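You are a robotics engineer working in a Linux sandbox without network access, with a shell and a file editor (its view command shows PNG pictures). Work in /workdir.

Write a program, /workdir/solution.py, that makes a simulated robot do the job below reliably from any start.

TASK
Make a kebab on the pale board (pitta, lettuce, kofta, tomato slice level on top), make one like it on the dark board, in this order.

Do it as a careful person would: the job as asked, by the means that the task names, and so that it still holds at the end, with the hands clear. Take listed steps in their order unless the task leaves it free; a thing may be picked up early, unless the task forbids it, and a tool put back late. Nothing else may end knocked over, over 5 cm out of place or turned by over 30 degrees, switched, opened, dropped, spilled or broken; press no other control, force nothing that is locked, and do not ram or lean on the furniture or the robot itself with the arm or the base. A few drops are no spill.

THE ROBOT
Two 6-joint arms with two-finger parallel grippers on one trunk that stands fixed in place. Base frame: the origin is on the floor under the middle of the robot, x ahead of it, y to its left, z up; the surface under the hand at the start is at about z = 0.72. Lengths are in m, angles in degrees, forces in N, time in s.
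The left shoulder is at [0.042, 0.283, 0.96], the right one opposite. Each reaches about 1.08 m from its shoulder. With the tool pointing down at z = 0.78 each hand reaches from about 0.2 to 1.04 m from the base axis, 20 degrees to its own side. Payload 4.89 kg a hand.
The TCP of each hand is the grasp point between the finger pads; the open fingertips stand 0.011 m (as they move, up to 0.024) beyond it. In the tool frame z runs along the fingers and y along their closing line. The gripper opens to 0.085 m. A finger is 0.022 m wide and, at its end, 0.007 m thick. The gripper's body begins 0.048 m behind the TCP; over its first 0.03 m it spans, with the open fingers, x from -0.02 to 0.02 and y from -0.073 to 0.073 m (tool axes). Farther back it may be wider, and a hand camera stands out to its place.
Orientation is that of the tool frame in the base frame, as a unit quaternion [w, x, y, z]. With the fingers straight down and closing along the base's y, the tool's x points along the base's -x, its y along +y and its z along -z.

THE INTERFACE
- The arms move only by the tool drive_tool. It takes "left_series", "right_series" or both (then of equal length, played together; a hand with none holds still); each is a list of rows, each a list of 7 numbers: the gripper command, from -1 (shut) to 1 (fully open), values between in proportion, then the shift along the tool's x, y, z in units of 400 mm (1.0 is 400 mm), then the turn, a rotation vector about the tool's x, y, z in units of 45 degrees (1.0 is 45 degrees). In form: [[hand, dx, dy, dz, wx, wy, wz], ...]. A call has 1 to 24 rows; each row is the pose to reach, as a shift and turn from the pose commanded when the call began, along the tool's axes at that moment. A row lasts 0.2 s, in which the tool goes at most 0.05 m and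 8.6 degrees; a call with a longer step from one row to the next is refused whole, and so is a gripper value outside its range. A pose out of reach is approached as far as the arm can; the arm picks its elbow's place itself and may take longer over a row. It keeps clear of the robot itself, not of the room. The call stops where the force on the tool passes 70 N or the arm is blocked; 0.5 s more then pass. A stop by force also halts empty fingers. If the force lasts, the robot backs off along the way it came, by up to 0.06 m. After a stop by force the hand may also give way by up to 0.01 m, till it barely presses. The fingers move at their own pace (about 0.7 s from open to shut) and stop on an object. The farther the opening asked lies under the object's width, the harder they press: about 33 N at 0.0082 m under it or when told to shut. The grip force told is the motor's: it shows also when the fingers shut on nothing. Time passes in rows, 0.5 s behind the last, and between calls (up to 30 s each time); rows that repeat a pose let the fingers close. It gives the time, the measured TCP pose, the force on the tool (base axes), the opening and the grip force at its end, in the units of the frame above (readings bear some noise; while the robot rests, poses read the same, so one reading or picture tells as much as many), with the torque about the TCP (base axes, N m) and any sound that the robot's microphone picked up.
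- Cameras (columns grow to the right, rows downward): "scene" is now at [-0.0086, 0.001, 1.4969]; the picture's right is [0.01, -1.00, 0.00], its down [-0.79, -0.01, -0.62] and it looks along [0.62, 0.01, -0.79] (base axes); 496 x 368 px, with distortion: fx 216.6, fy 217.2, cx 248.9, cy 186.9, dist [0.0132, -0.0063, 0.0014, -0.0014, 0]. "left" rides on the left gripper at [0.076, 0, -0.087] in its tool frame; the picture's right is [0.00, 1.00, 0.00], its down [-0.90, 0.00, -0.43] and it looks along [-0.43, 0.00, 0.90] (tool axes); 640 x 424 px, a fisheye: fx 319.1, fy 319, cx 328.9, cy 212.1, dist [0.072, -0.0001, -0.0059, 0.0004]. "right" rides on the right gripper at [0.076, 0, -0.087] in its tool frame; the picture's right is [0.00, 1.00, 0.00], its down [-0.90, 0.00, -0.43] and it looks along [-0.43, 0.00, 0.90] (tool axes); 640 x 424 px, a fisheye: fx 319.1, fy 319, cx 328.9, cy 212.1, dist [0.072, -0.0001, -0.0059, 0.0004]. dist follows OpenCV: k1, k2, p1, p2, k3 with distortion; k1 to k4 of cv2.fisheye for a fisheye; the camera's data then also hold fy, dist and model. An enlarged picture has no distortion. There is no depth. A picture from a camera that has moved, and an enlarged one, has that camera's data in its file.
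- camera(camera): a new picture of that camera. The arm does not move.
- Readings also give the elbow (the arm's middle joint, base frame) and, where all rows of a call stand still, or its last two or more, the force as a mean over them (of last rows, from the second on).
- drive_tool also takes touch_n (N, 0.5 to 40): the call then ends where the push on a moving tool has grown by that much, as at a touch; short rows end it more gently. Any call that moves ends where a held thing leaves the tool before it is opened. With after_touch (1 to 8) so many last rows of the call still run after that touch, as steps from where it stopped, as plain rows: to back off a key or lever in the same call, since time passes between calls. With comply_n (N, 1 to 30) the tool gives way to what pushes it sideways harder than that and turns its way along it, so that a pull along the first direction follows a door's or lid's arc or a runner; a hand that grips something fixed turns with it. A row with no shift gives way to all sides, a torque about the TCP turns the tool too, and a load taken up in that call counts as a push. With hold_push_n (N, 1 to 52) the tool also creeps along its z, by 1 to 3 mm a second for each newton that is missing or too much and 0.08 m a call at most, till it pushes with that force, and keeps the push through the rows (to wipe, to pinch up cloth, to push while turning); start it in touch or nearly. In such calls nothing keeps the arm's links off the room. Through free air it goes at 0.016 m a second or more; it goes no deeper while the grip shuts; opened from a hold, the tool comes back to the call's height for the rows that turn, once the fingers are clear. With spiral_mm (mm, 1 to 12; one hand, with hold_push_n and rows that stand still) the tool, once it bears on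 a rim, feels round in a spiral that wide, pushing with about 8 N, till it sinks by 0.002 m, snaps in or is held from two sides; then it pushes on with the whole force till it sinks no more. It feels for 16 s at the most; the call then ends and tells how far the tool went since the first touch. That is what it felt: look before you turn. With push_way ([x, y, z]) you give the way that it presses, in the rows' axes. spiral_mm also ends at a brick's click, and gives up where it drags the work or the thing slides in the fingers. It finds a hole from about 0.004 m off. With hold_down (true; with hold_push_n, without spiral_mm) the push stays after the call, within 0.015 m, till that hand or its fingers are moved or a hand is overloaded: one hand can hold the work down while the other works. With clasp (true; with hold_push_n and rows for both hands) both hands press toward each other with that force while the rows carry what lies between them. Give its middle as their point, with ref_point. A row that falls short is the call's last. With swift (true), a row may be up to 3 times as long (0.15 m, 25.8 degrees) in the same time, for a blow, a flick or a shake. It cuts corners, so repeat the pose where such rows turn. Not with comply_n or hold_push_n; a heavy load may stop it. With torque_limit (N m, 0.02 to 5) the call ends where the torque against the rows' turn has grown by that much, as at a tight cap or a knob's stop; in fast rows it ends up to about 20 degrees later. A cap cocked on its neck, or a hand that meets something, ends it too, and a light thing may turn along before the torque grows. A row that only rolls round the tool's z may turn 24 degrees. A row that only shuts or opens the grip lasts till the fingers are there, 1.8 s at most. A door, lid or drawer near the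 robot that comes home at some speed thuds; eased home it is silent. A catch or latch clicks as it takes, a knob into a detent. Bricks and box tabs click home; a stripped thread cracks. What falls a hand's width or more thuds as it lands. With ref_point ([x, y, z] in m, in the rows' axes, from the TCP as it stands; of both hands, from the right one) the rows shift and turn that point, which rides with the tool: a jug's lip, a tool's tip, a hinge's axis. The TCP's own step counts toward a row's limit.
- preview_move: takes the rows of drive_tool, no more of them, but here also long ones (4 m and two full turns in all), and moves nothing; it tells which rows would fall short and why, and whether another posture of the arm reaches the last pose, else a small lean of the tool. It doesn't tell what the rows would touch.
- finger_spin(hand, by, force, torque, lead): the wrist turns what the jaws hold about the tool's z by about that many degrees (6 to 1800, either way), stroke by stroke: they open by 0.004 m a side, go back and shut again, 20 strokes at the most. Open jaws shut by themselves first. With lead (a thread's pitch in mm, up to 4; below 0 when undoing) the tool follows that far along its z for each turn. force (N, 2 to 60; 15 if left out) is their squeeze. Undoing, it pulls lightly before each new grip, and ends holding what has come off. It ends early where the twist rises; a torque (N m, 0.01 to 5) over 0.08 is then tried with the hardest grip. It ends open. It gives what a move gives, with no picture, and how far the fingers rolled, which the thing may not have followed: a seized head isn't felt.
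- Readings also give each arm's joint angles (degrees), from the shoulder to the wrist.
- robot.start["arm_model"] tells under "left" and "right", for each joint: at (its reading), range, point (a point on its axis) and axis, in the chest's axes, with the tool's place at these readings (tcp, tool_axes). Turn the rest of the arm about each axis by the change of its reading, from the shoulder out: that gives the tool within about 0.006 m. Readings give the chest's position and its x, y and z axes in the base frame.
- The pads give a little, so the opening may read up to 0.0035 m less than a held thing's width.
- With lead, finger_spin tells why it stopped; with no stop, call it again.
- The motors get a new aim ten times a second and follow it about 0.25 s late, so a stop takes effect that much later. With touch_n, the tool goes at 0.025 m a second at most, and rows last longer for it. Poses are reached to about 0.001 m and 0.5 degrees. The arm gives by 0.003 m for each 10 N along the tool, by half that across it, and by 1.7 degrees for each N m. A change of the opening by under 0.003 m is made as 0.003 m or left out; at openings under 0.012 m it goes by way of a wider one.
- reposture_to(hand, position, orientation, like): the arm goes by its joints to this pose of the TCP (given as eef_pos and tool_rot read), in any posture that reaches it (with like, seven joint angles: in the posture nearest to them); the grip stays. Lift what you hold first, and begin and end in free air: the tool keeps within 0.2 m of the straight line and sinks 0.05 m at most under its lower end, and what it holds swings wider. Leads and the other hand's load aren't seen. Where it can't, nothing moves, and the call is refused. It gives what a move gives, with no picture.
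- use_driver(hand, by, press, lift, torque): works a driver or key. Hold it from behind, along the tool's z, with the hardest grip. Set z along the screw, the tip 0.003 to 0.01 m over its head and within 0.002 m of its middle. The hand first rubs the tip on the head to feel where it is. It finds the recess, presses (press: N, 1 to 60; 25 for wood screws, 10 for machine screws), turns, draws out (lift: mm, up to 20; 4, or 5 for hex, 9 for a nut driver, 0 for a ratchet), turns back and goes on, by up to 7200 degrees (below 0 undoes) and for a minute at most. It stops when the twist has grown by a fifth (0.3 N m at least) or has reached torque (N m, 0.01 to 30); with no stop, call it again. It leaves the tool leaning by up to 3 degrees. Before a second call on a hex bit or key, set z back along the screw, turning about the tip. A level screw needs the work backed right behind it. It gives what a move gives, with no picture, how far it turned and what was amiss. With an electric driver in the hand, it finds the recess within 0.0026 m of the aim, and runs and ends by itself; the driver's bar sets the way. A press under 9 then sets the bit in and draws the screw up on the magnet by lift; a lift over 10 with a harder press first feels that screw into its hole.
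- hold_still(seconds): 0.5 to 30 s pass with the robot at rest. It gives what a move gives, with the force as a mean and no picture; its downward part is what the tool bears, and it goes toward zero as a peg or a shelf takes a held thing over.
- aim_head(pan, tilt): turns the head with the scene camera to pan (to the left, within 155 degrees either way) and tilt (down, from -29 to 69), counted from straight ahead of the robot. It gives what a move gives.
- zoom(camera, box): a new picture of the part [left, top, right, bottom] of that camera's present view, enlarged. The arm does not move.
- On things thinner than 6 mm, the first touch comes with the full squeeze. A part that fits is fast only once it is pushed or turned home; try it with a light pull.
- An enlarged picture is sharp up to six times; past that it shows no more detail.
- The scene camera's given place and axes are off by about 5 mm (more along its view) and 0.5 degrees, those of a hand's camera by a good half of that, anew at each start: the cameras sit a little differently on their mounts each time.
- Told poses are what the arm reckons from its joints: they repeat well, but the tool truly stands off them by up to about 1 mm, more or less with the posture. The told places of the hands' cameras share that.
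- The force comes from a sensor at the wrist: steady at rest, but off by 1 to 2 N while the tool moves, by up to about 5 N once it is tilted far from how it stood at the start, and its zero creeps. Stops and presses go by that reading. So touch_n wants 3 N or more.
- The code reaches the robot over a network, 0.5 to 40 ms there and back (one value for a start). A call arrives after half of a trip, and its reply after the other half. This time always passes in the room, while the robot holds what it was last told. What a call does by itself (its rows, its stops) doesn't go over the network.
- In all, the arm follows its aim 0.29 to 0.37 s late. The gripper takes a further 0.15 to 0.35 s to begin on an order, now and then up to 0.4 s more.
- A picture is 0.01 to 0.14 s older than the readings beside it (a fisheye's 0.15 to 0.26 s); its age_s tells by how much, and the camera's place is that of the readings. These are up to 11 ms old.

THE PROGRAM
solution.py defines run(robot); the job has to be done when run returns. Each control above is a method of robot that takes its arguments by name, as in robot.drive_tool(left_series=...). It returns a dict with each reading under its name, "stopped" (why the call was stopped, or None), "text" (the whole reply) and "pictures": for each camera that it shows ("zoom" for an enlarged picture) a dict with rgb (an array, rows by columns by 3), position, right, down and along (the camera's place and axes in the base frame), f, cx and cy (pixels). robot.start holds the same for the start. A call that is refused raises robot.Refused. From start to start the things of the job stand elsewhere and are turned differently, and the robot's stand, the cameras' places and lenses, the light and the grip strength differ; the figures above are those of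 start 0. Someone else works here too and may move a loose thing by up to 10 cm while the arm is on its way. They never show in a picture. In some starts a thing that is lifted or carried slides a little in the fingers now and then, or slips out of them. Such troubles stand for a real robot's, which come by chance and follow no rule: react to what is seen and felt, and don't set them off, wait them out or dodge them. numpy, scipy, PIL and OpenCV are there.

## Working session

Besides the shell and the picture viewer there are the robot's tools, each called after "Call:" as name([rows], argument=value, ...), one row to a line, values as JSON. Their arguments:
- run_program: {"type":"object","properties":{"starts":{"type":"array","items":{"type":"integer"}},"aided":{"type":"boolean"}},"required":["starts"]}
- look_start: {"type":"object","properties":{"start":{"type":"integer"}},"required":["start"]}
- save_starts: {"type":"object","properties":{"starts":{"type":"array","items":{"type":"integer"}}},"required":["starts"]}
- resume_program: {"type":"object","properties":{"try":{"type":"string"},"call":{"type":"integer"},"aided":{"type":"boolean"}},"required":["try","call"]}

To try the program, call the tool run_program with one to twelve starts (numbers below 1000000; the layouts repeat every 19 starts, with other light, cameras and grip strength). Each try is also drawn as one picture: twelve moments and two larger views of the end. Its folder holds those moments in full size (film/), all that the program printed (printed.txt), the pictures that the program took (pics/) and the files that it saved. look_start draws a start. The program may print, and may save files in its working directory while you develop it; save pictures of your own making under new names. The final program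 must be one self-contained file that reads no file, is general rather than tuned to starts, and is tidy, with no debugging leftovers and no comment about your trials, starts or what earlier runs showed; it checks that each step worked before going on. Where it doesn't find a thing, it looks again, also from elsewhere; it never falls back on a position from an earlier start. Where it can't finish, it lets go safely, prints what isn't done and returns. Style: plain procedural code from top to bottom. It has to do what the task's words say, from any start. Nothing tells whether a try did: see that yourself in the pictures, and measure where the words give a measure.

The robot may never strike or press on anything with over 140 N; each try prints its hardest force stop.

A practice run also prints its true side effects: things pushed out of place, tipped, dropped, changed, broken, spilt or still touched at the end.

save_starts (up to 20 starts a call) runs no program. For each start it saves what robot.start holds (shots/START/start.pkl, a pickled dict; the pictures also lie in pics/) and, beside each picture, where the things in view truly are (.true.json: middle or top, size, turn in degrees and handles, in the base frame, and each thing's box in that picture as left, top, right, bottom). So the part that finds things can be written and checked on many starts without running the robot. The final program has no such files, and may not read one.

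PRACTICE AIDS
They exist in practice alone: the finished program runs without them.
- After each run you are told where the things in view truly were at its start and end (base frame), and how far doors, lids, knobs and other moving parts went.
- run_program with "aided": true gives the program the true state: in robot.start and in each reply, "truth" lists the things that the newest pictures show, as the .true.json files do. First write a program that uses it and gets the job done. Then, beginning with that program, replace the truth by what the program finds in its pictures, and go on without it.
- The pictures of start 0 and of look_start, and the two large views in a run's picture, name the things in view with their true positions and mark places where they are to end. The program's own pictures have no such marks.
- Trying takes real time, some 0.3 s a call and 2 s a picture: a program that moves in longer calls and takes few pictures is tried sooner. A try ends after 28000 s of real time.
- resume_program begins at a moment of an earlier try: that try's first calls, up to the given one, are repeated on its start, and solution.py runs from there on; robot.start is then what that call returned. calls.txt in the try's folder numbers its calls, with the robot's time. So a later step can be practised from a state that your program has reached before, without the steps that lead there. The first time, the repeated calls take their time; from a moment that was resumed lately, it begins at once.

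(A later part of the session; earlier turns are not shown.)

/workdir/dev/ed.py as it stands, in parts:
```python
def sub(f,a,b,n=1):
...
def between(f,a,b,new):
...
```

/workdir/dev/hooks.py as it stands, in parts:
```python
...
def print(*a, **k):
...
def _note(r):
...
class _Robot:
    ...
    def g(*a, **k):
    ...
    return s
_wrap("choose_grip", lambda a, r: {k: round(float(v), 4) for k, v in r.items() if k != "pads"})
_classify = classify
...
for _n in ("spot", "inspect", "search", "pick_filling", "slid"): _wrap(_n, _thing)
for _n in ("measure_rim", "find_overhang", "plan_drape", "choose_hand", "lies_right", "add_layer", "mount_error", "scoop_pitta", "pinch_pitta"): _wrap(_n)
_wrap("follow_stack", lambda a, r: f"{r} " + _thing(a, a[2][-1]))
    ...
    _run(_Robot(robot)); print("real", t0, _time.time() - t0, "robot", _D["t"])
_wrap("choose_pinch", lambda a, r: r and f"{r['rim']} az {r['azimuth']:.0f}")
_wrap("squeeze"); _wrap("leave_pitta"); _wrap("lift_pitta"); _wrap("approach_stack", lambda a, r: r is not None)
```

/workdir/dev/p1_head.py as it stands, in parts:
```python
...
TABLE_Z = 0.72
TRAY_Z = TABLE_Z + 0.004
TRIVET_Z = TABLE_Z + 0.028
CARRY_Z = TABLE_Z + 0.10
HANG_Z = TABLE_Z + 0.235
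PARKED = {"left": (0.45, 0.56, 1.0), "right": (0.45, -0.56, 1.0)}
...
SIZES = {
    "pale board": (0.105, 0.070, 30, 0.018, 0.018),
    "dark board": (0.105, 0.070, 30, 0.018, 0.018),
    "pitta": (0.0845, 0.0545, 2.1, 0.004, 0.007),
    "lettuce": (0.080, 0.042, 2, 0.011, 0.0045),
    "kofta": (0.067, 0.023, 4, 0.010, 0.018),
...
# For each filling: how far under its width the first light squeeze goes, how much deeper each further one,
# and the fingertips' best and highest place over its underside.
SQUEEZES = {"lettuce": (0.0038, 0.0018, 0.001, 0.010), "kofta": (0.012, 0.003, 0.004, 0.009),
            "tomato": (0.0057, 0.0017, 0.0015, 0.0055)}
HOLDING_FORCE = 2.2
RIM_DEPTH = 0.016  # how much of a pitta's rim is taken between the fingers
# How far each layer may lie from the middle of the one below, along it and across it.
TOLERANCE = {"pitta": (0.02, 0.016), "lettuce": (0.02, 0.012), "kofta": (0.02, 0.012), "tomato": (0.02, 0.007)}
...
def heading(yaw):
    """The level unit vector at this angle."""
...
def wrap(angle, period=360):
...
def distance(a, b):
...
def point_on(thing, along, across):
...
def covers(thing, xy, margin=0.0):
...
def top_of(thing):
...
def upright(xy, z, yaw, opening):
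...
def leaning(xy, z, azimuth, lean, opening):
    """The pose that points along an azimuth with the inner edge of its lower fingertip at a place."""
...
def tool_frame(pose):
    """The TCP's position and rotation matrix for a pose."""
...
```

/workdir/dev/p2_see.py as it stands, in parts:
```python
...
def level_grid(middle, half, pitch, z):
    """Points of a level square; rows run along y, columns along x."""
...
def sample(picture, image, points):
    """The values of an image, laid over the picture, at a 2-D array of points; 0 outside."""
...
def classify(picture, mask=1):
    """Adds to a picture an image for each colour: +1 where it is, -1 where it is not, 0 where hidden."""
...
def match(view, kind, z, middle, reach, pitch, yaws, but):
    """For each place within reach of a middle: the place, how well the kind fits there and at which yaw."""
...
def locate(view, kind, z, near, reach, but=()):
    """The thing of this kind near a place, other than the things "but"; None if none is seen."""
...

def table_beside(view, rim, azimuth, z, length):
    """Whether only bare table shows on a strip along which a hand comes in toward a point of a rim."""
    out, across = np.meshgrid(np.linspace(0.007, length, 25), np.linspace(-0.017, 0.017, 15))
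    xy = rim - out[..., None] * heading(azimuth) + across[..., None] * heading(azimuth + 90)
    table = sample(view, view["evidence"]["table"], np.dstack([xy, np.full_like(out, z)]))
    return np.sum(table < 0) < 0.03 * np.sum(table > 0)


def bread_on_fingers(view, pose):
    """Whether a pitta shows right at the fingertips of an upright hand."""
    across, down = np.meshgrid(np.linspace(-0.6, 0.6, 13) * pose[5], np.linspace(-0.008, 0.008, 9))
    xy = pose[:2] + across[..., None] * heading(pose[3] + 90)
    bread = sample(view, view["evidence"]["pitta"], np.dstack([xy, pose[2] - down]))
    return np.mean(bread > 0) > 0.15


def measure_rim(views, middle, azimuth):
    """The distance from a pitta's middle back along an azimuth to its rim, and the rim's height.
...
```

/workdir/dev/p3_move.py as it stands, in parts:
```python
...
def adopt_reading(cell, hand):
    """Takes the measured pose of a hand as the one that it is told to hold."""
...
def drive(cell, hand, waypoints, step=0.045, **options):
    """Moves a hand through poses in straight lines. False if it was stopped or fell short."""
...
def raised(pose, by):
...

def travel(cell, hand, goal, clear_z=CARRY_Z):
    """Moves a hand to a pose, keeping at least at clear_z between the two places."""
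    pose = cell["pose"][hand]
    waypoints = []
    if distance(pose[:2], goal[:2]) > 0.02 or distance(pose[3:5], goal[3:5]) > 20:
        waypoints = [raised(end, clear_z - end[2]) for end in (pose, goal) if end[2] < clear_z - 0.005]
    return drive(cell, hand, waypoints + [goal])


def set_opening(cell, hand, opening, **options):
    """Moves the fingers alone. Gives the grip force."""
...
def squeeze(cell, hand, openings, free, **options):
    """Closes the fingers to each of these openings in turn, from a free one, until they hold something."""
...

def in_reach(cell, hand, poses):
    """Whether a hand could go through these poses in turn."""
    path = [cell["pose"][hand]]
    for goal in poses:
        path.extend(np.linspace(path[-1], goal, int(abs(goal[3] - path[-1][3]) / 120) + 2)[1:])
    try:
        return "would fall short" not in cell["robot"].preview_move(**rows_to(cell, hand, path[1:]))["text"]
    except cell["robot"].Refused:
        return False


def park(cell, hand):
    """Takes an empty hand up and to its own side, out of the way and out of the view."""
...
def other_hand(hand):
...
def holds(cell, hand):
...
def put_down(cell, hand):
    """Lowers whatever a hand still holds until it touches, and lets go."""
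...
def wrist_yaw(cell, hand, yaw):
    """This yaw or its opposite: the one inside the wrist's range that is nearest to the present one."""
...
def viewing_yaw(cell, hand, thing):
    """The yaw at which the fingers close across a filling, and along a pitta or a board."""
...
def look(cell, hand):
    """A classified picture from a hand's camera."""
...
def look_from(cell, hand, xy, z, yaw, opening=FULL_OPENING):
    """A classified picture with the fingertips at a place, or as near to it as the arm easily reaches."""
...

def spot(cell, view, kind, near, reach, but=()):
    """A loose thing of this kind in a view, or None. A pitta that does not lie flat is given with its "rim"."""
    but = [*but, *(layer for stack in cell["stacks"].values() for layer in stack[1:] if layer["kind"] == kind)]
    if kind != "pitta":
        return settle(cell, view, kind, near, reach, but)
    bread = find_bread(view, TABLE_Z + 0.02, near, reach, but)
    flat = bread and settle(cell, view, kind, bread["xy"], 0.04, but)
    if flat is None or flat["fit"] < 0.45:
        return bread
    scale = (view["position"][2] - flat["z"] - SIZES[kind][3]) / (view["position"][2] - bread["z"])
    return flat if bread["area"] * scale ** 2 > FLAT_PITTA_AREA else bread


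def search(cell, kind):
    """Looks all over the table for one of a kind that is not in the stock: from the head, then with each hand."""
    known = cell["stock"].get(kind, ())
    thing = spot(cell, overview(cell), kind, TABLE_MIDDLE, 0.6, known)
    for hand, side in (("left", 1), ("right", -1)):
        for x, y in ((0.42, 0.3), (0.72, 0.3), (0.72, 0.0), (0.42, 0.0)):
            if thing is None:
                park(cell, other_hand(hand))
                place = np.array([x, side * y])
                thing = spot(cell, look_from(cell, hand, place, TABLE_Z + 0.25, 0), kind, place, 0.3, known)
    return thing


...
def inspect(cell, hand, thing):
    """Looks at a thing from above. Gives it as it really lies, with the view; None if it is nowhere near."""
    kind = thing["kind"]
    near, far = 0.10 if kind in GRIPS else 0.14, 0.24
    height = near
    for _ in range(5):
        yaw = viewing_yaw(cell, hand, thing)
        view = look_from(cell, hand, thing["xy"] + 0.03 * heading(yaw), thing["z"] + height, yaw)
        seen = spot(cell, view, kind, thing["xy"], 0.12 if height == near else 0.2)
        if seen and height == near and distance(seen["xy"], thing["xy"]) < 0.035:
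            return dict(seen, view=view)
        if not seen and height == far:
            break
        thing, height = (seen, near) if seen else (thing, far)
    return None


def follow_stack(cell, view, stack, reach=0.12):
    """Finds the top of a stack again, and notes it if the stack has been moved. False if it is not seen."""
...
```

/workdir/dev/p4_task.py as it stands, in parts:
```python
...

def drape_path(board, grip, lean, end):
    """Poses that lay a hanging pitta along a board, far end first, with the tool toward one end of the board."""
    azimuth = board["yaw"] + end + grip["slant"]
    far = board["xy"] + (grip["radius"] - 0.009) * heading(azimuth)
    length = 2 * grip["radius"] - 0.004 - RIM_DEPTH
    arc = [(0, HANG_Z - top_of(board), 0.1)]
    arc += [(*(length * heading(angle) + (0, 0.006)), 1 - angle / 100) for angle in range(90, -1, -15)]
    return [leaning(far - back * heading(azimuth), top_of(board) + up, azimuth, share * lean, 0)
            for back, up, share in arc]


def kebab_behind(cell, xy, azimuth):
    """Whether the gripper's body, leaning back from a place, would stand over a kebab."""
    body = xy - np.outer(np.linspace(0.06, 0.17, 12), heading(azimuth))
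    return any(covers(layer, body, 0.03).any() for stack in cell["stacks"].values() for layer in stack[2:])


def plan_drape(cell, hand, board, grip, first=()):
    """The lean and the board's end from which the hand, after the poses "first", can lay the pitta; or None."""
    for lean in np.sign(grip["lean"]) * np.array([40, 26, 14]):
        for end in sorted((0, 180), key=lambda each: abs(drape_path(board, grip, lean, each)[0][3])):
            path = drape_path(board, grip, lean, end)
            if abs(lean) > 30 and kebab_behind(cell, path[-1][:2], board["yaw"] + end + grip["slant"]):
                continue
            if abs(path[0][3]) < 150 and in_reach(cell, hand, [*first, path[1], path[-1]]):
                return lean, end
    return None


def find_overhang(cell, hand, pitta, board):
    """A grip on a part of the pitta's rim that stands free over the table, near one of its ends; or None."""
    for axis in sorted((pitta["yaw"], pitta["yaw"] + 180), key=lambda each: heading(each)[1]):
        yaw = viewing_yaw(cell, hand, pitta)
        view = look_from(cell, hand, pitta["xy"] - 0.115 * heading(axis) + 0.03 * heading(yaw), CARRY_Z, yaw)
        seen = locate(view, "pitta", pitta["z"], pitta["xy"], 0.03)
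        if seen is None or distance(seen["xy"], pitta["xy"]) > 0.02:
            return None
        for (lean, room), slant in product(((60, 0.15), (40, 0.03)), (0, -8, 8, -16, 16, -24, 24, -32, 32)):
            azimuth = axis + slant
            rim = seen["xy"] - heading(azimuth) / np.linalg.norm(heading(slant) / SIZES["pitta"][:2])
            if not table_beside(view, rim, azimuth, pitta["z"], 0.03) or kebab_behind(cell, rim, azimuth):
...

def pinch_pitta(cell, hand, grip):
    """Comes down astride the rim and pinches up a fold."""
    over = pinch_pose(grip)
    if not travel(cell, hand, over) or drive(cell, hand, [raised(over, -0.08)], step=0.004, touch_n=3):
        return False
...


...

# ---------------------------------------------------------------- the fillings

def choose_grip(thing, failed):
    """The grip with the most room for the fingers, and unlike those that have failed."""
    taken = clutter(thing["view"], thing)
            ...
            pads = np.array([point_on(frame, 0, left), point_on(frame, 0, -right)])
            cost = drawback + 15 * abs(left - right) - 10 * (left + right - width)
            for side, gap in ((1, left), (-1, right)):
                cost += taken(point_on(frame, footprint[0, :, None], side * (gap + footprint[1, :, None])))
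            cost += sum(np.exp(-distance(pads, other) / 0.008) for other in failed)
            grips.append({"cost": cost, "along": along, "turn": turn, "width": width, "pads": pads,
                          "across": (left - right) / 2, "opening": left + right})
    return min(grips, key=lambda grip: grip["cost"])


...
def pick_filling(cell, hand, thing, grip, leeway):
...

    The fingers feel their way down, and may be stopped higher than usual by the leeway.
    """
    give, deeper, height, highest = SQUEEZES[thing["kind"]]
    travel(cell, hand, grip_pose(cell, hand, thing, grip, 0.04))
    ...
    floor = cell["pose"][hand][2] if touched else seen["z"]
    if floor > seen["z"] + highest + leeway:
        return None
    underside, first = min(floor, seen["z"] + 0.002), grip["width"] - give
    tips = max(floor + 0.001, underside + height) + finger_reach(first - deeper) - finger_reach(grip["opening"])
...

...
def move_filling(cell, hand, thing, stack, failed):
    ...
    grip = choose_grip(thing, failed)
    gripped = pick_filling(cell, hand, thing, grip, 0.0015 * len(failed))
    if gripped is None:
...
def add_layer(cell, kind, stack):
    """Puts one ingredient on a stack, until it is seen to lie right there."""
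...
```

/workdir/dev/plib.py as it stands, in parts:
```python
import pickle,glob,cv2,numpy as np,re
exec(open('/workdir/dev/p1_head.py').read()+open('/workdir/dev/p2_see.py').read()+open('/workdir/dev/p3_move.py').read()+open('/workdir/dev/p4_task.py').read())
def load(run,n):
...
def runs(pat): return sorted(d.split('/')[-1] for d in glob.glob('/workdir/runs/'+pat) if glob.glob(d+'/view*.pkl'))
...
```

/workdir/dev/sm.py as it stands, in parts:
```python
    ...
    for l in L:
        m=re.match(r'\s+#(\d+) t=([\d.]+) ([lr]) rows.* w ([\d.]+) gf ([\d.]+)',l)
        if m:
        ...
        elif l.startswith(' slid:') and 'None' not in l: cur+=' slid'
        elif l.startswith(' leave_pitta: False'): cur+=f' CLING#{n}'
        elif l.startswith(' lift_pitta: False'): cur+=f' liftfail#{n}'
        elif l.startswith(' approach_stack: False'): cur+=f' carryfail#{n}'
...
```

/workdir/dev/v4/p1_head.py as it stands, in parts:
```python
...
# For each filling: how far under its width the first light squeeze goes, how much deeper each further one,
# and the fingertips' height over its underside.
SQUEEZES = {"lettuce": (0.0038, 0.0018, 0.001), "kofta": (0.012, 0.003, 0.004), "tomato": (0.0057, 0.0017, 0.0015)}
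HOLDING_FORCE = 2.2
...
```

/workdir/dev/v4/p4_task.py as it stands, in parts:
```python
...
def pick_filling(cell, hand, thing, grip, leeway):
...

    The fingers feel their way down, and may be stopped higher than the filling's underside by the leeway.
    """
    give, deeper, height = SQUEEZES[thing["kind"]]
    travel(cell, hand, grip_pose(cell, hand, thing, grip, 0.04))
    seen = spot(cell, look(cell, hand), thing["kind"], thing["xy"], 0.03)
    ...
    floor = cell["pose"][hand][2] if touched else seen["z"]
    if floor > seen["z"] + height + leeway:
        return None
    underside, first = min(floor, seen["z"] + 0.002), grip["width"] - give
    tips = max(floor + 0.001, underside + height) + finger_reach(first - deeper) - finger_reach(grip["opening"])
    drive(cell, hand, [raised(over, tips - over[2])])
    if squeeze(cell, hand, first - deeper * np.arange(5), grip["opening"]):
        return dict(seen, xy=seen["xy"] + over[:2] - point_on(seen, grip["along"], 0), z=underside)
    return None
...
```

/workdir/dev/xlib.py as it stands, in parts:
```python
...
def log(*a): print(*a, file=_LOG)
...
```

```bash
cd /workdir/dev; python - <<'E'
from ed import *
between('p4_task.py','def drape_path','# ---------------------------------------------------------------- the fillings','''def drape_path(board, grip, lean, end):
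    """Poses that lay a hanging pitta along a board, far end first, with the hand toward one end of the board."""
    azimuth = board["yaw"] + end + grip["slant"]
    far = board["xy"] + (grip["radius"] - 0.009) * heading(azimuth)
    length = 2 * grip["radius"] - 0.004 - grip["depth"]
    arc = [(0, HANG_Z - top_of(board), 0.1)]
    arc += [(*(length * heading(angle) + (0, 0.006)), 1 - angle / 100) for angle in range(90, -1, -15)]
    return [np.array([*(far - back * heading(azimuth)), top_of(board) + up, wrap(azimuth + grip["turn"]),
                      share * lean, grip["opening"]]) for back, up, share in arc]


def kebab_behind(cell, xy, azimuth):
    """Whether the gripper's body, leaning back from a place, would stand over a kebab."""
    body = xy - np.outer(np.linspace(0.06, 0.17, 12), heading(azimuth))
    return any(covers(layer, body, 0.03).any() for stack in cell["stacks"].values() for layer in stack[2:])


def plan_drape(cell, hand, board, grip, first=()):
    """The lean and the board's end from which the hand, after the poses "first", can lay the pitta; or None."""
    for lean in np.sign(grip["lean"]) * np.array([40, 26, 14]) if grip["lean"] else [0]:
        for end in sorted((0, 180), key=lambda each: abs(drape_path(board, grip, lean, each)[0][3])):
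            path, azimuth = drape_path(board, grip, lean, end), board["yaw"] + end + grip["slant"]
            if abs(path[0][3]) > 150 or abs(lean) > 30 and kebab_behind(cell, path[-1][:2], azimuth):
                continue
            if in_reach(cell, hand, [*first, path[1], path[-1], path[-1] - (*(0.04 * heading(azimuth)), 0, 0, 0, 0)]):
                return lean, end
    return None


def find_overhang(cell, hand, pitta, board):
    """A grip on a part of the pitta's rim that stands free over the table, near one of its ends; or None."""
    for axis in sorted((pitta["yaw"], pitta["yaw"] + 180), key=lambda each: heading(each)[1]):
        yaw = viewing_yaw(cell, hand, pitta)
        view = look_from(cell, hand, pitta["xy"] - 0.115 * heading(axis) + 0.03 * heading(yaw), CARRY_Z, yaw)
        seen = locate(view, "pitta", pitta["z"], pitta["xy"], 0.03)
        if seen is None or distance(seen["xy"], pitta["xy"]) > 0.02:
            return None
        for slant, (lean, room) in product((0, -8, 8, -16, 16, -24, 24, -32, 32), SCOOPS):
            azimuth = axis + slant
            radius, z = measure_rim((pitta["view"], view), pitta["xy"], azimuth)
            rim = pitta["xy"] - radius * heading(azimuth)
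            if z < TABLE_Z + 0.016 or not rim_is_free(view, rim, azimuth, z, room) or kebab_behind(cell, rim, azimuth):
                continue
            side = np.sign(wrap(azimuth))
            grip = {"rim": rim, "z": z, "azimuth": azimuth, "slant": slant, "radius": radius, "depth": SCOOP_DEPTH,
                    "turn": -90 * side, "lean": side * lean, "opening": 0.003}
            outside = scoop_path(grip)[0]
            if plan_drape(cell, hand, board, grip, [raised(outside, CARRY_Z - outside[2]), outside]):
                return grip
    return None


def scoop_path(grip):
    """Poses that slide the lower finger under the free rim and bring it up as the fingers close."""
    azimuth, lean = grip["azimuth"], grip["lean"]
    outside, under, inside = (grip["rim"] + (grip["depth"] - back) * heading(azimuth) for back in (0.028, 0.003, 0))
    low = max(grip["z"] - 0.016, TABLE_Z + 0.009)
    return [leaning(outside, low, azimuth, lean, 0.046), leaning(under, low, azimuth, lean, 0.046),
            leaning(under, low + 0.009, azimuth, lean, 0.028),
            opened(leaning(inside, TRIVET_Z + 0.004, azimuth, lean, 0), 0.014)]


def scoop_pitta(cell, hand, grip):
    """Takes the free rim by its two faces."""
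    outside, under, *closing = scoop_path(grip)
    if not travel(cell, hand, raised(outside, 0.04)):
        return False
    if drive(cell, hand, [outside, under], step=0.005, touch_n=4):
        for pose in closing:
            drive(cell, hand, [pose])
        if squeeze(cell, hand, (0.003, 0.0015), 0.014):
            return True
    drive(cell, hand, [raised(outside, 0.007), raised(outside, 0.05)], step=0.02)
    return False


def choose_gather(cell, hand, pitta, board, failed):
    """A grip across an end of a flat pitta, or away from the fold of a folded one, unlike those that have failed."""
    if "rim" in pitta:
        sides = np.roll(pitta["rim"], -1, axis=0) - pitta["rim"]
        fold = np.linalg.norm(sides, axis=1).argmax()
        turns = (0, -35, 35, -70, 70, 180)
        away = np.degrees(np.arctan2(*sides[fold][::-1])) + 90
        away += 180 * (heading(away) @ (pitta["xy"] - pitta["rim"][fold]) < 0)
        ends = [(pitta["rim"][np.argmax(pitta["rim"] @ heading(away + turn))], away + turn + 180, abs(turn) / 150)
                for turn in turns]
    else:
        ends = [(pitta["xy"] - SIZES["pitta"][0] * heading(axis), axis, 0)
                for axis in (pitta["yaw"], pitta["yaw"] + 180)]
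    ends.sort(key=lambda end: end[2] + sum(np.exp(-distance(end[0], other) / 0.03) for other in failed))
    for rim, azimuth, _ in ends:
        grip = {"rim": rim, "azimuth": azimuth, "slant": 0, "radius": SIZES["pitta"][0], "depth": GATHER_DEPTH,
                "turn": wrist_yaw(cell, hand, azimuth) - azimuth, "lean": 0, "opening": 0.008}
        if plan_drape(cell, hand, board, grip, [upright(rim, CARRY_Z, azimuth + grip["turn"], 0.08)]):
            return grip
    return None


def gather_pitta(cell, hand, grip):
    """Gathers an end of the pitta up between the fingers and holds it lightly."""
    xy = grip["rim"] + grip["depth"] * heading(grip["azimuth"])
    if not press_on(cell, hand, xy, grip["azimuth"] + grip["turn"], 0.08):
        return False
    low = raised(cell["pose"][hand], 0.001)
    drive(cell, hand, [opened(low, opening) for opening in np.linspace(0.074, 0.02, 10)], touch_n=12)
    return squeeze(cell, hand, (0.008, 0.006, 0.004), 0.02)


def lift_pitta(cell, hand, azimuth):
    """Peels the gripped pitta up until it hangs."""
    start = cell["pose"][hand]
    forward = np.array([*heading(azimuth), 0, 0, 0, 0])
    arc = [raised(start + 0.135 * (1 - cos) * forward, 0.15 * sin) * (1, 1, 1, 1, cos, 1)
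           for cos, sin in heading(np.arange(15, 76, 15)).T]
    hanging = upright(start[:2] + 0.09 * forward[:2], HANG_Z, start[3], start[5])
    return drive(cell, hand, arc + [hanging], step=0.03) and holds(cell, hand)


def drape_pitta(cell, hand, grip, stack):
    """Carries the hanging pitta to its board and lays it there. Gives the azimuth along which it lies, or None."""
    grip = dict(grip, opening=cell["pose"][hand][5])
    plan = plan_drape(cell, hand, stack[0], grip)
    if plan is None:
        return None
    yaw = drape_path(stack[0], grip, *plan)[0][3]
    for _ in range(3):
        above = upright(stack[0]["xy"], HANG_Z, yaw, grip["opening"])
        if not drive(cell, hand, [above], step=0.035) or not holds(cell, hand):
            return None
        if follow_stack(cell, look(cell, hand), stack, 0.15) and distance(stack[0]["xy"], above[:2]) < 0.04:
            break
    lean, end = plan_drape(cell, hand, stack[0], grip) or plan
    path = drape_path(stack[0], grip, lean, end)
    if drive(cell, hand, path[:1], step=0.03) and drive(cell, hand, path[1:], step=0.02):
        return stack[0]["yaw"] + end + grip["slant"]
    return None


def leave_pitta(cell, hand, grip, azimuth):
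    """Opens the fingers and draws them out from the laid pitta."""
    low = cell["pose"][hand]
    if grip["lean"]:
        drive(cell, hand, [leaning(low[:2], low[2], azimuth, low[4], 0.022)])
        drive(cell, hand, [leaning(low[:2] - 0.04 * heading(azimuth), low[2] + 0.004, azimuth, low[4], 0.022)], step=0.01)
    else:
        drive(cell, hand, [opened(low, opening) for opening in np.linspace(0.02, 0.08, 5)])
    pose = cell["pose"][hand]
    drive(cell, hand, [upright(pose[:2], pose[2] + 0.045, pose[3], pose[5])])


def strip_pitta(cell, hand, azimuth):
    """Holds the laid pitta down with the other hand, and pulls the fingers out of it along their length."""
    other, low = other_hand(hand), opened(cell["pose"][hand], 0.03)
    xy = low[:2] + (0.12 - 0.0015 * abs(low[4])) * heading(azimuth)
    if press_on(cell, other, xy, wrist_yaw(cell, other, azimuth), 0.03):
        set_opening(cell, other, 0.03, hold_push_n=6, hold_down=True)
    drive(cell, hand, [low, low - (*(0.09 * tool_frame(low)[1][:, 2]), 0, 0, 0)], step=0.008)
    park(cell, other)
    drive(cell, hand, [cell["pose"][hand] * (1, 1, 1, 1, 0, 1)])


def clings(cell, hand, board):
    """Whether the pitta that was let go seems to hang on to the fingers instead of lying flat."""
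    view = look(cell, hand)
    pitta = spot(cell, view, "pitta", board["xy"], 0.06)
    return (pitta is None or "rim" in pitta) and bread_on_fingers(view, cell["pose"][hand])


def lay_pitta(cell, hand, grip, stack):
    """Lifts the gripped pitta, lays it on its board and lets go; again, if it clings to the fingers."""
    azimuth = grip["azimuth"]
    for again in range(4):
        if not lift_pitta(cell, hand, azimuth):
            return False
        if again and not bread_on_fingers(look(cell, hand), cell["pose"][hand]):
            set_opening(cell, hand, 0.03)
            return True
        azimuth = drape_pitta(cell, hand, grip, stack)
        if azimuth is None:
            return False
        if again:
            strip_pitta(cell, hand, azimuth)
        else:
            leave_pitta(cell, hand, grip, azimuth)
        if not clings(cell, hand, stack[0]):
            return True
        set_opening(cell, hand, 0)
    return False


def slide_pitta(cell, hand, pitta, board):
    """Presses lightly on a pitta that lies flat on its board and slides it to the middle."""
    way = board["xy"] - pitta["xy"]
    lead = way / max(np.linalg.norm(way), 0.01)
    if press_on(cell, hand, pitta["xy"] + 0.02 * lead, viewing_yaw(cell, hand, pitta), 0.06):
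        shift = (*(way + 0.005 * lead), -0.0005, wrap(board["yaw"] - pitta["yaw"], 180), 0, 0)
        drive(cell, hand, [cell["pose"][hand] + shift], step=0.005, touch_n=8)
    drive(cell, hand, [raised(cell["pose"][hand], 0.04)])


def move_pitta(cell, hand, pitta, stack, failed):
    """Tries to bring a pitta onto the middle of a board. Gives where it should be now."""
    board = stack[0]
    laid = dict(pitta, xy=board["xy"], yaw=board["yaw"], z=top_of(board))
    follow_stack(cell, pitta["view"], stack, 0.03)
    if "rim" not in pitta and covers(board, pitta["xy"], -0.01):
        slide_pitta(cell, hand, pitta, board)
        return laid
    grip = find_overhang(cell, hand, pitta, board) if pitta["z"] == TRIVET_Z else None
    if grip is None and (pitta["z"] != TRIVET_Z or len(failed) > 1) or len(failed) > 4:
        grip = choose_gather(cell, hand, pitta, board, failed)
    failed.append(grip["rim"] if grip else pitta["xy"])
    if grip is None or not (scoop_pitta if grip["lean"] else gather_pitta)(cell, hand, grip):
        return pitta
    if lay_pitta(cell, hand, grip, stack):
        return dict(laid, xy=stack[0]["xy"], yaw=stack[0]["yaw"])
    put_down(cell, hand)
    return dict(pitta, xy=cell["pose"][hand][:2])


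''')
sub('p4_task.py','''    follow_stack(cell, pitta["view"], stack, 0.03)
''','')
sub('p1_head.py','''RIM_DEPTH = 0.016  # how much of a pitta's rim is taken between the fingers
''','''# How far in from its rim a pitta is scooped up or gathered; each lean for scooping with the room that it needs.
SCOOP_DEPTH, GATHER_DEPTH = 0.018, 0.025
SCOOPS = ((60, 0.15), (52, 0.15), (44, 0.03))
''')
sub('p3_move.py','''def travel(''','''def opened(pose, opening):
    return np.append(pose[:5], opening)


def travel(''')
sub('p3_move.py','''def in_reach(''','''def press_on(cell, hand, xy, yaw, opening):
    """Lowers the fingertips from above the table's things until they press lightly on something."""
    over = upright(xy, TABLE_Z + 0.055, yaw, opening)
    return travel(cell, hand, over) and not drive(cell, hand, [raised(over, -0.06)], step=0.003, touch_n=3)


def in_reach(''')
between('p2_see.py','def table_beside','def bread_on_fingers','''def rim_is_free(view, rim, azimuth, z, room):
    """Whether a point is on a pitta's own rim, with only bare table to be seen where a hand comes in toward it."""
    def strip(name, near, far):
        out, across = np.meshgrid(np.linspace(near, far, 25), np.linspace(-0.013, 0.013, 13))
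        xy = rim - out[..., None] * heading(azimuth) + across[..., None] * heading(azimuth + 90)
        return sample(view, view["evidence"][name], np.dstack([xy, np.full_like(out, z)]))

    table = strip("table", 0.006, room)
    return np.sum(table < 0) < 0.04 * np.sum(table > 0) and np.mean(strip("trivet", -0.008, 0.004) > 0) < 0.12


''')
sub('p3_move.py','''seen = spot(cell, view, kind, thing["xy"], 0.12 if height == near else 0.2)''','''seen = spot(cell, view, kind, thing["xy"], 0.12 if height == near else 0.2)''')
sub('p3_move.py','''    but = [*but, *(layer for stack in cell["stacks"].values() for layer in stack[1:] if layer["kind"] == kind)]
''','''    but = [*cell["stock"].get(kind, ()),
           *(layer for stack in cell["stacks"].values() for layer in stack[1:] if layer["kind"] == kind)]
''')
sub('p3_move.py','''def spot(cell, view, kind, near, reach, but=()):
    """A loose thing of this kind in a view, or None. A pitta that does not lie flat is given with its "rim"."""''','''def spot(cell, view, kind, near, reach):
    """A thing of this kind in a view that is neither in the stock nor on a stack, or None.

    A pitta that does not lie flat is given with its "rim".
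    """''')
sub('p3_move.py','''    known = cell["stock"].get(kind, ())
''','')
sub('p3_move.py',', 0.6, known)',', 0.6)'); sub('p3_move.py',', 0.3, known)',', 0.3)')
# leaf beside the rim
sub('p4_task.py','''            cost = drawback + 15 * abs(left - right) - 10 * (left + right - width)
            for side, gap in ((1, left), (-1, right)):
                cost += taken(point_on(frame, footprint[0, :, None], side * (gap + footprint[1, :, None])))
            cost += sum(np.exp(-distance(pads, other) / 0.008) for other in failed)
            grips.append({"cost": cost, "along": along, "turn": turn, "width": width, "pads": pads,
                          "across": (left - right) / 2, "opening": left + right})''','''            crowding = [taken(point_on(frame, footprint[0, :, None], side * (gap + footprint[1, :, None])))
                        for side, gap in ((1, left), (-1, right))]
            cost = drawback + sum(crowding) + 15 * abs(left - right) - 10 * (left + right - width)
            cost += sum(np.exp(-distance(pads, other) / 0.008) for other in failed)
            grips.append({"cost": cost, "along": along, "turn": turn, "width": width, "pads": pads,
                          "across": (left - right) / 2, "opening": left + right, "crowding": crowding})''')
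E
sed -i 's/"scoop_pitta", "pinch_pitta"/"scoop_pitta", "gather_pitta", "clings", "bread_on_fingers", "slide_pitta", "strip_pitta"/; s/_wrap("choose_pinch"/_wrap("choose_gather"/; s/ _wrap("leave_pitta");//; s/round(float(v), 4)/np.round(v, 3).tolist()/' hooks.py
sed -i 's/pinch_pitta/gather_pitta/g; s/(pinch)/(gather)/; s/leave_pitta: False/clings: True/' sm.py
python - <<'E'
from ed import *
sub('/workdir/dev/sm.py',"        elif l.startswith(' lift_pitta: False')","        elif l.startswith(' slide_pitta'): cur+=' slide'\n        elif l.startswith(' lift_pitta: False')")
E
./build.sh hooks.py; python - <<'E'
from plib import *
import glob,json
T=json.load(open(glob.glob('/workdir/shots/0/pics/*scene*.true.json')[0])); T=T['things'] if isinstance(T,dict) else T
print([ (t['name'],t.get('size')) for t in T if 'tray' in t['name'] or 'dish' in t['name'] or 'leaf' in t['name']])
# crowding per side for the leaves as inspected
for run in runs('035*'):
    L=open(f'/workdir/runs/{run}/log.txt').read().split('\n'); n=0; out=[]
    for i,l in enumerate(L):
        m=re.match(r'\s+#(\d+) ',l)
        if m: n=int(m[1])
        if l.startswith(' choose_grip') and 'inspect: lettuce' in L[i-2]+L[i-1]:
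            p,mk,T=load(run,n); v=classify(p,mk); xy=np.array(re.findall(r'-?\d\.\d+',[x for x in L[i-2:i] if 'inspect' in x][0])[:2],float)
            th=dict(locate(v,'lettuce',TRAY_Z,xy,0.02),view=v); g=choose_grip(th,[])
            z=[x for x in L[i:i+12] if 'STOP' in x][:1]
            out.append(f"{np.round(g['crowding'],1).tolist()}{re.findall(r'0.7[34]\d+(?=\])',z[0])[-1:] if z else ''}".replace("'",""))
    print(run[-2:],*out[:4])
E
```

```text
1110 /workdir/solution.py
[('cos lettuce leaf', [0.157, 0.082, 0.016]), ('cos lettuce leaf', [0.157, 0.084, 0.015]), ('white fillings tray', [0.2, 0.34, 0.012]), ('white tomato dish', [0.18, 0.1, 0.008])]
19 [0.9, 1.0][0.7354]
20 [0.9, 0.6][0.7428]
21 [0.5, 0.7][0.7349] [0.1, 0.6][0.7422]
22 [0.9, 0.6][0.7425]
23 [0.2, 0.9][0.7345] [0.4, 0.7][0.7347]
24 [0.7, 0.6][0.7416] [0.1, 0.8][0.7342]
25 [0.8, 1.0][0.7349]
31 [0.6, 0.9][0.7346] [0.9, 0.6][0.7425]
32 [0.5, 0.6][0.7427] [0.1, 0.8][0.7345]
34 [0.3, 0.7][0.7352] [0.4, 0.6][0.743] [0.2, 0.6][0.7428] [0.2, 0.4][0.743]
35 [0.2, 0.7][0.7348] [0.3, 0.7][0.7427] [0.2, 0.6][0.7426] [0.5, 0.4][0.7428]
36 [0.6, 0.9][0.7345]
```

```bash
cd /workdir/dev; python - <<'E'
from ed import *
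sub('p4_task.py','''            crowding = [taken(point_on(frame, footprint[0, :, None], side * (gap + footprint[1, :, None])))
                        for side, gap in ((1, left), (-1, right))]
            cost = drawback + sum(crowding) + 15 * abs(left - right) - 10 * (left + right - width)
''','''            cost = drawback + 15 * abs(left - right) - 10 * (left + right - width)
            for side, gap in ((1, left), (-1, right)):
                cost += taken(point_on(frame, footprint[0, :, None], side * (gap + footprint[1, :, None])))
''')
sub('p4_task.py',', "crowding": crowding})','})')
sub('p1_head.py','''# and the fingertips' best and highest place over its underside.
SQUEEZES = {"lettuce": (0.0038, 0.0018, 0.001, 0.010), "kofta": (0.012, 0.003, 0.004, 0.009),
            "tomato": (0.0057, 0.0017, 0.0015, 0.0055)}''','''# and the fingertips' height over its underside.
SQUEEZES = {"lettuce": (0.0038, 0.0018, 0.001), "kofta": (0.012, 0.003, 0.004), "tomato": (0.0057, 0.0017, 0.0015)}''')
sub('p4_task.py','''    The fingers feel their way down, and may be stopped higher than usual by the leeway.
    """
    give, deeper, height, highest = SQUEEZES[thing["kind"]]''','''    The fingers feel their way down, and may be stopped higher than the filling's underside by the leeway.
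    If a finger lands on the tray's rim, it pushes the filling away from there for the next try.
    """
    give, deeper, height = SQUEEZES[thing["kind"]]''')
sub('p4_task.py','''    if floor > seen["z"] + highest + leeway:
        return None
''','''    if floor > seen["z"] + height + leeway:
        if floor < seen["z"] + 0.011:
            low = raised(cell["pose"][hand], 0.001)
            drive(cell, hand, [low, low + (*(0.014 * inward(thing, over[3])), 0, 0, 0, 0)], step=0.004, touch_n=6)
        drive(cell, hand, [raised(cell["pose"][hand], 0.025)])
        return None
''')
sub('p4_task.py','0.0015 * len(failed))','0.004 + 0.001 * len(failed))')
sub('p2_see.py','def rim_is_free','''def inward(thing, yaw):
    """The level unit vector, across a yaw, toward the side of a thing on which less of the table shows."""
    view, side = thing["view"], heading(yaw + 90)
    beside = [level_grid(thing["xy"] + 0.07 * sign * side, 0.014, 0.002, thing["z"]) for sign in (1, -1)]
    ahead, behind = (sample(view, view["evidence"]["table"], points).mean() for points in beside)
    return side if ahead < behind else -side


def rim_is_free''')
E
./build.sh hooks.py
cat > e28.py <<'E'

def run(robot):
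    start = robot.start; _note(start); R = _Robot(robot)
    cell = {"robot": R, "reading": start, "axis": {}, "pose": {}, "frame": {}, "mount": {}, "stock": {"pitta": []}, "stacks": {}}
    for hand in PARKED:
        cell["pose"][hand] = upright((0, 0), 0, 0, start[hand + "_width"]); adopt_reading(cell, hand)
        cell["axis"][hand] = np.array([0.06, 0.42 if hand == "left" else -0.42]); cell["mount"][hand] = np.zeros(3)
    T = start["truth"]; T = T["things"] if isinstance(T, dict) else T; here = cell["pose"]["left"][:2]
    P = sorted([t for t in T if t["name"] == "warm pitta"], key=lambda t: distance(t["centre"][:2], here))
    B = min([t for t in T if "board" in t["name"]], key=lambda t: distance(t["centre"][:2], here))
    mk = lambda k, t, z: {"kind": k, "xy": np.array(t["centre"][:2]), "yaw": t.get("yaw") or 0, "z": z}
    stack = cell["stacks"][B["name"]] = [mk(B["name"], B, TABLE_Z)]
    cell["stock"]["pitta"] = [mk("pitta", P[0], 0.738)]
    if len(P) > 1: cell["stacks"]["x"] = [dict(stack[0], xy=np.array([2., 2.])), mk("pitta", P[1], 0.738)]
    globals()["ATTEMPTS"] = 6
    print("Both" if add_layer(cell, "pitta", stack) else "Not done")
E
./build.sh hooks.py e28.py
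```

```text
1122 /workdir/solution.py
1138 /workdir/solution.py
```

Call:
resume_program(try="035_start20", call=112, aided=true)

```text
start 20: the program crashed; ended at 201 s after 13 calls; force stops 0; side effects: warm pitta is still touched; picture: runs/040_start20/film.png
truly, at the start (base frame, m): warm pitta middle [0.484, 0.404, 0.751]; warm pitta middle [0.777, 0.371, 0.751]; cos lettuce leaf middle [0.535, -0.346, 0.732], turned -105.0 degrees; cos lettuce leaf middle [0.631, -0.371, 0.732], turned -105.0 degrees; lamb kofta middle [0.386, -0.31, 0.734]; lamb kofta middle [0.455, -0.33, 0.733]; tomato slice middle [0.723, 0.197, 0.729]; tomato slice middle [0.736, 0.122, 0.729]; pale board middle [0.435, 0.21, 0.729], turned -25.0 degrees; dark board middle [0.461, -0.011, 0.729], turned 178.0 degrees; slatted trivet middle [0.484, 0.403, 0.734], turned -55.0 degrees; white fillings tray middle [0.513, -0.341, 0.726], turned -105.0 degrees; slatted trivet middle [0.777, 0.372, 0.734], turned -80.0 degrees; white tomato dish middle [0.729, 0.159, 0.724], turned -80.0 degrees
truly, at the end (base frame, m): warm pitta middle [0.44, 0.213, 0.742]; warm pitta middle [0.47, -0.011, 0.91]; cos lettuce leaf middle [0.535, -0.346, 0.732], turned -105.0 degrees; cos lettuce leaf middle [0.435, 0.207, 0.75], turned 154.0 degrees; lamb kofta middle [0.386, -0.31, 0.734]; lamb kofta middle [0.439, 0.206, 0.756]; tomato slice middle [0.723, 0.197, 0.729]; tomato slice middle [0.434, 0.211, 0.77]; pale board middle [0.435, 0.21, 0.729], turned -25.0 degrees; dark board middle [0.461, -0.011, 0.729], turned 178.0 degrees; white fillings tray middle [0.513, -0.341, 0.726], turned -105.0 degrees; white tomato dish middle [0.729, 0.159, 0.724], turned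 -80.0 degrees
Traceback (most recent call last):
  File "solution.py", line 1138, in run
    print("Both" if add_layer(cell, "pitta", stack) else "Not done")
                    ~~~~~~~~~^^^^^^^^^^^^^^^^^^^^^^
  File "solution.py", line 1094, in g
    r = f(*a, **k)
  File "solution.py", line 1017, in add_layer
    thing = (move_pitta if kind == "pitta" else move_filling)(cell, hand, thing, stack, failed)
  File "solution.py", line 870, in move_pitta
    if lay_pitta(cell, hand, grip, stack):
       ~~~~~~~~~^^^^^^^^^^^^^^^^^^^^^^^^^
  File "solution.py", line 834, in lay_pitta
    azimuth = drape_pitta(cell, hand, grip, stack)
  File "solution.py", line 786, in drape_pitta
    if follow_stack(cell, look(cell, hand), stack, 0.15) and distance(stack[0]["xy"], above[:2]) < 0.04:
       ~~~~~~~~~~~~^^^^^^^^^^^^^^^^^^^^^^^^^^^^^^^^^^^^^
  File "solution.py", line 1095, in g
    print(f" {name}:", show(a, r) if show else r)
                       ~~~~^^^^^^
  File "solution.py", line 1115, in <lambda>
    _wrap("follow_stack", lambda a, r: f"{r} " + _thing(a, a[2][-1]))
                                                 ~~~~~~^^^^^^^^^^^^^
  File "solution.py", line 1101, in _thing
    s = f"{r['kind']} {r['xy']} yaw {r['yaw']:.0f} z {r['z']:.4f} fit {r['fit']:.2f}"
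                                                                       ~^^^^^^^
KeyError: 'fit'
```

Call:
resume_program(try="035_start19", call=114, aided=true)

```text
start 19: the program ran to its end; ended at 263 s after 52 calls; force stops 0; side effects: none; picture: runs/041_start19/film.png
truly, at the start (base frame, m): warm pitta middle [0.524, 0.403, 0.751]; warm pitta middle [0.839, 0.341, 0.751]; cos lettuce leaf middle [0.555, -0.323, 0.732], turned -89.0 degrees; cos lettuce leaf middle [0.653, -0.321, 0.732], turned -89.0 degrees; lamb kofta middle [0.401, -0.33, 0.734]; lamb kofta middle [0.473, -0.331, 0.733]; tomato slice middle [0.738, -0.039, 0.729]; tomato slice middle [0.709, -0.109, 0.729]; pale board middle [0.622, 0.167, 0.729], turned -87.0 degrees; dark board middle [0.485, -0.055, 0.729], turned 168.0 degrees; white fillings tray middle [0.531, -0.325, 0.726], turned -89.0 degrees; slatted trivet middle [0.524, 0.403, 0.734], turned -83.0 degrees; white tomato dish middle [0.724, -0.074, 0.724], turned -112.0 degrees; slatted trivet middle [0.839, 0.341, 0.734], turned -71.0 degrees
truly, at the end (base frame, m): warm pitta middle [0.619, 0.146, 0.741]; warm pitta middle [0.615, -0.134, 0.728]; cos lettuce leaf middle [0.617, 0.152, 0.751], turned -89.0 degrees; cos lettuce leaf middle [0.653, -0.321, 0.732], turned -89.0 degrees; lamb kofta middle [0.401, -0.33, 0.734]; lamb kofta middle [0.618, 0.149, 0.756]; tomato slice middle [0.618, 0.149, 0.77]; tomato slice middle [0.709, -0.109, 0.729]; pale board middle [0.622, 0.167, 0.729], turned -87.0 degrees; dark board middle [0.485, -0.055, 0.729], turned 168.0 degrees; white tomato dish middle [0.724, -0.074, 0.724], turned -112.0 degrees; white fillings tray middle [0.531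, -0.325, 0.726], turned -89.0 degrees
Not done
```

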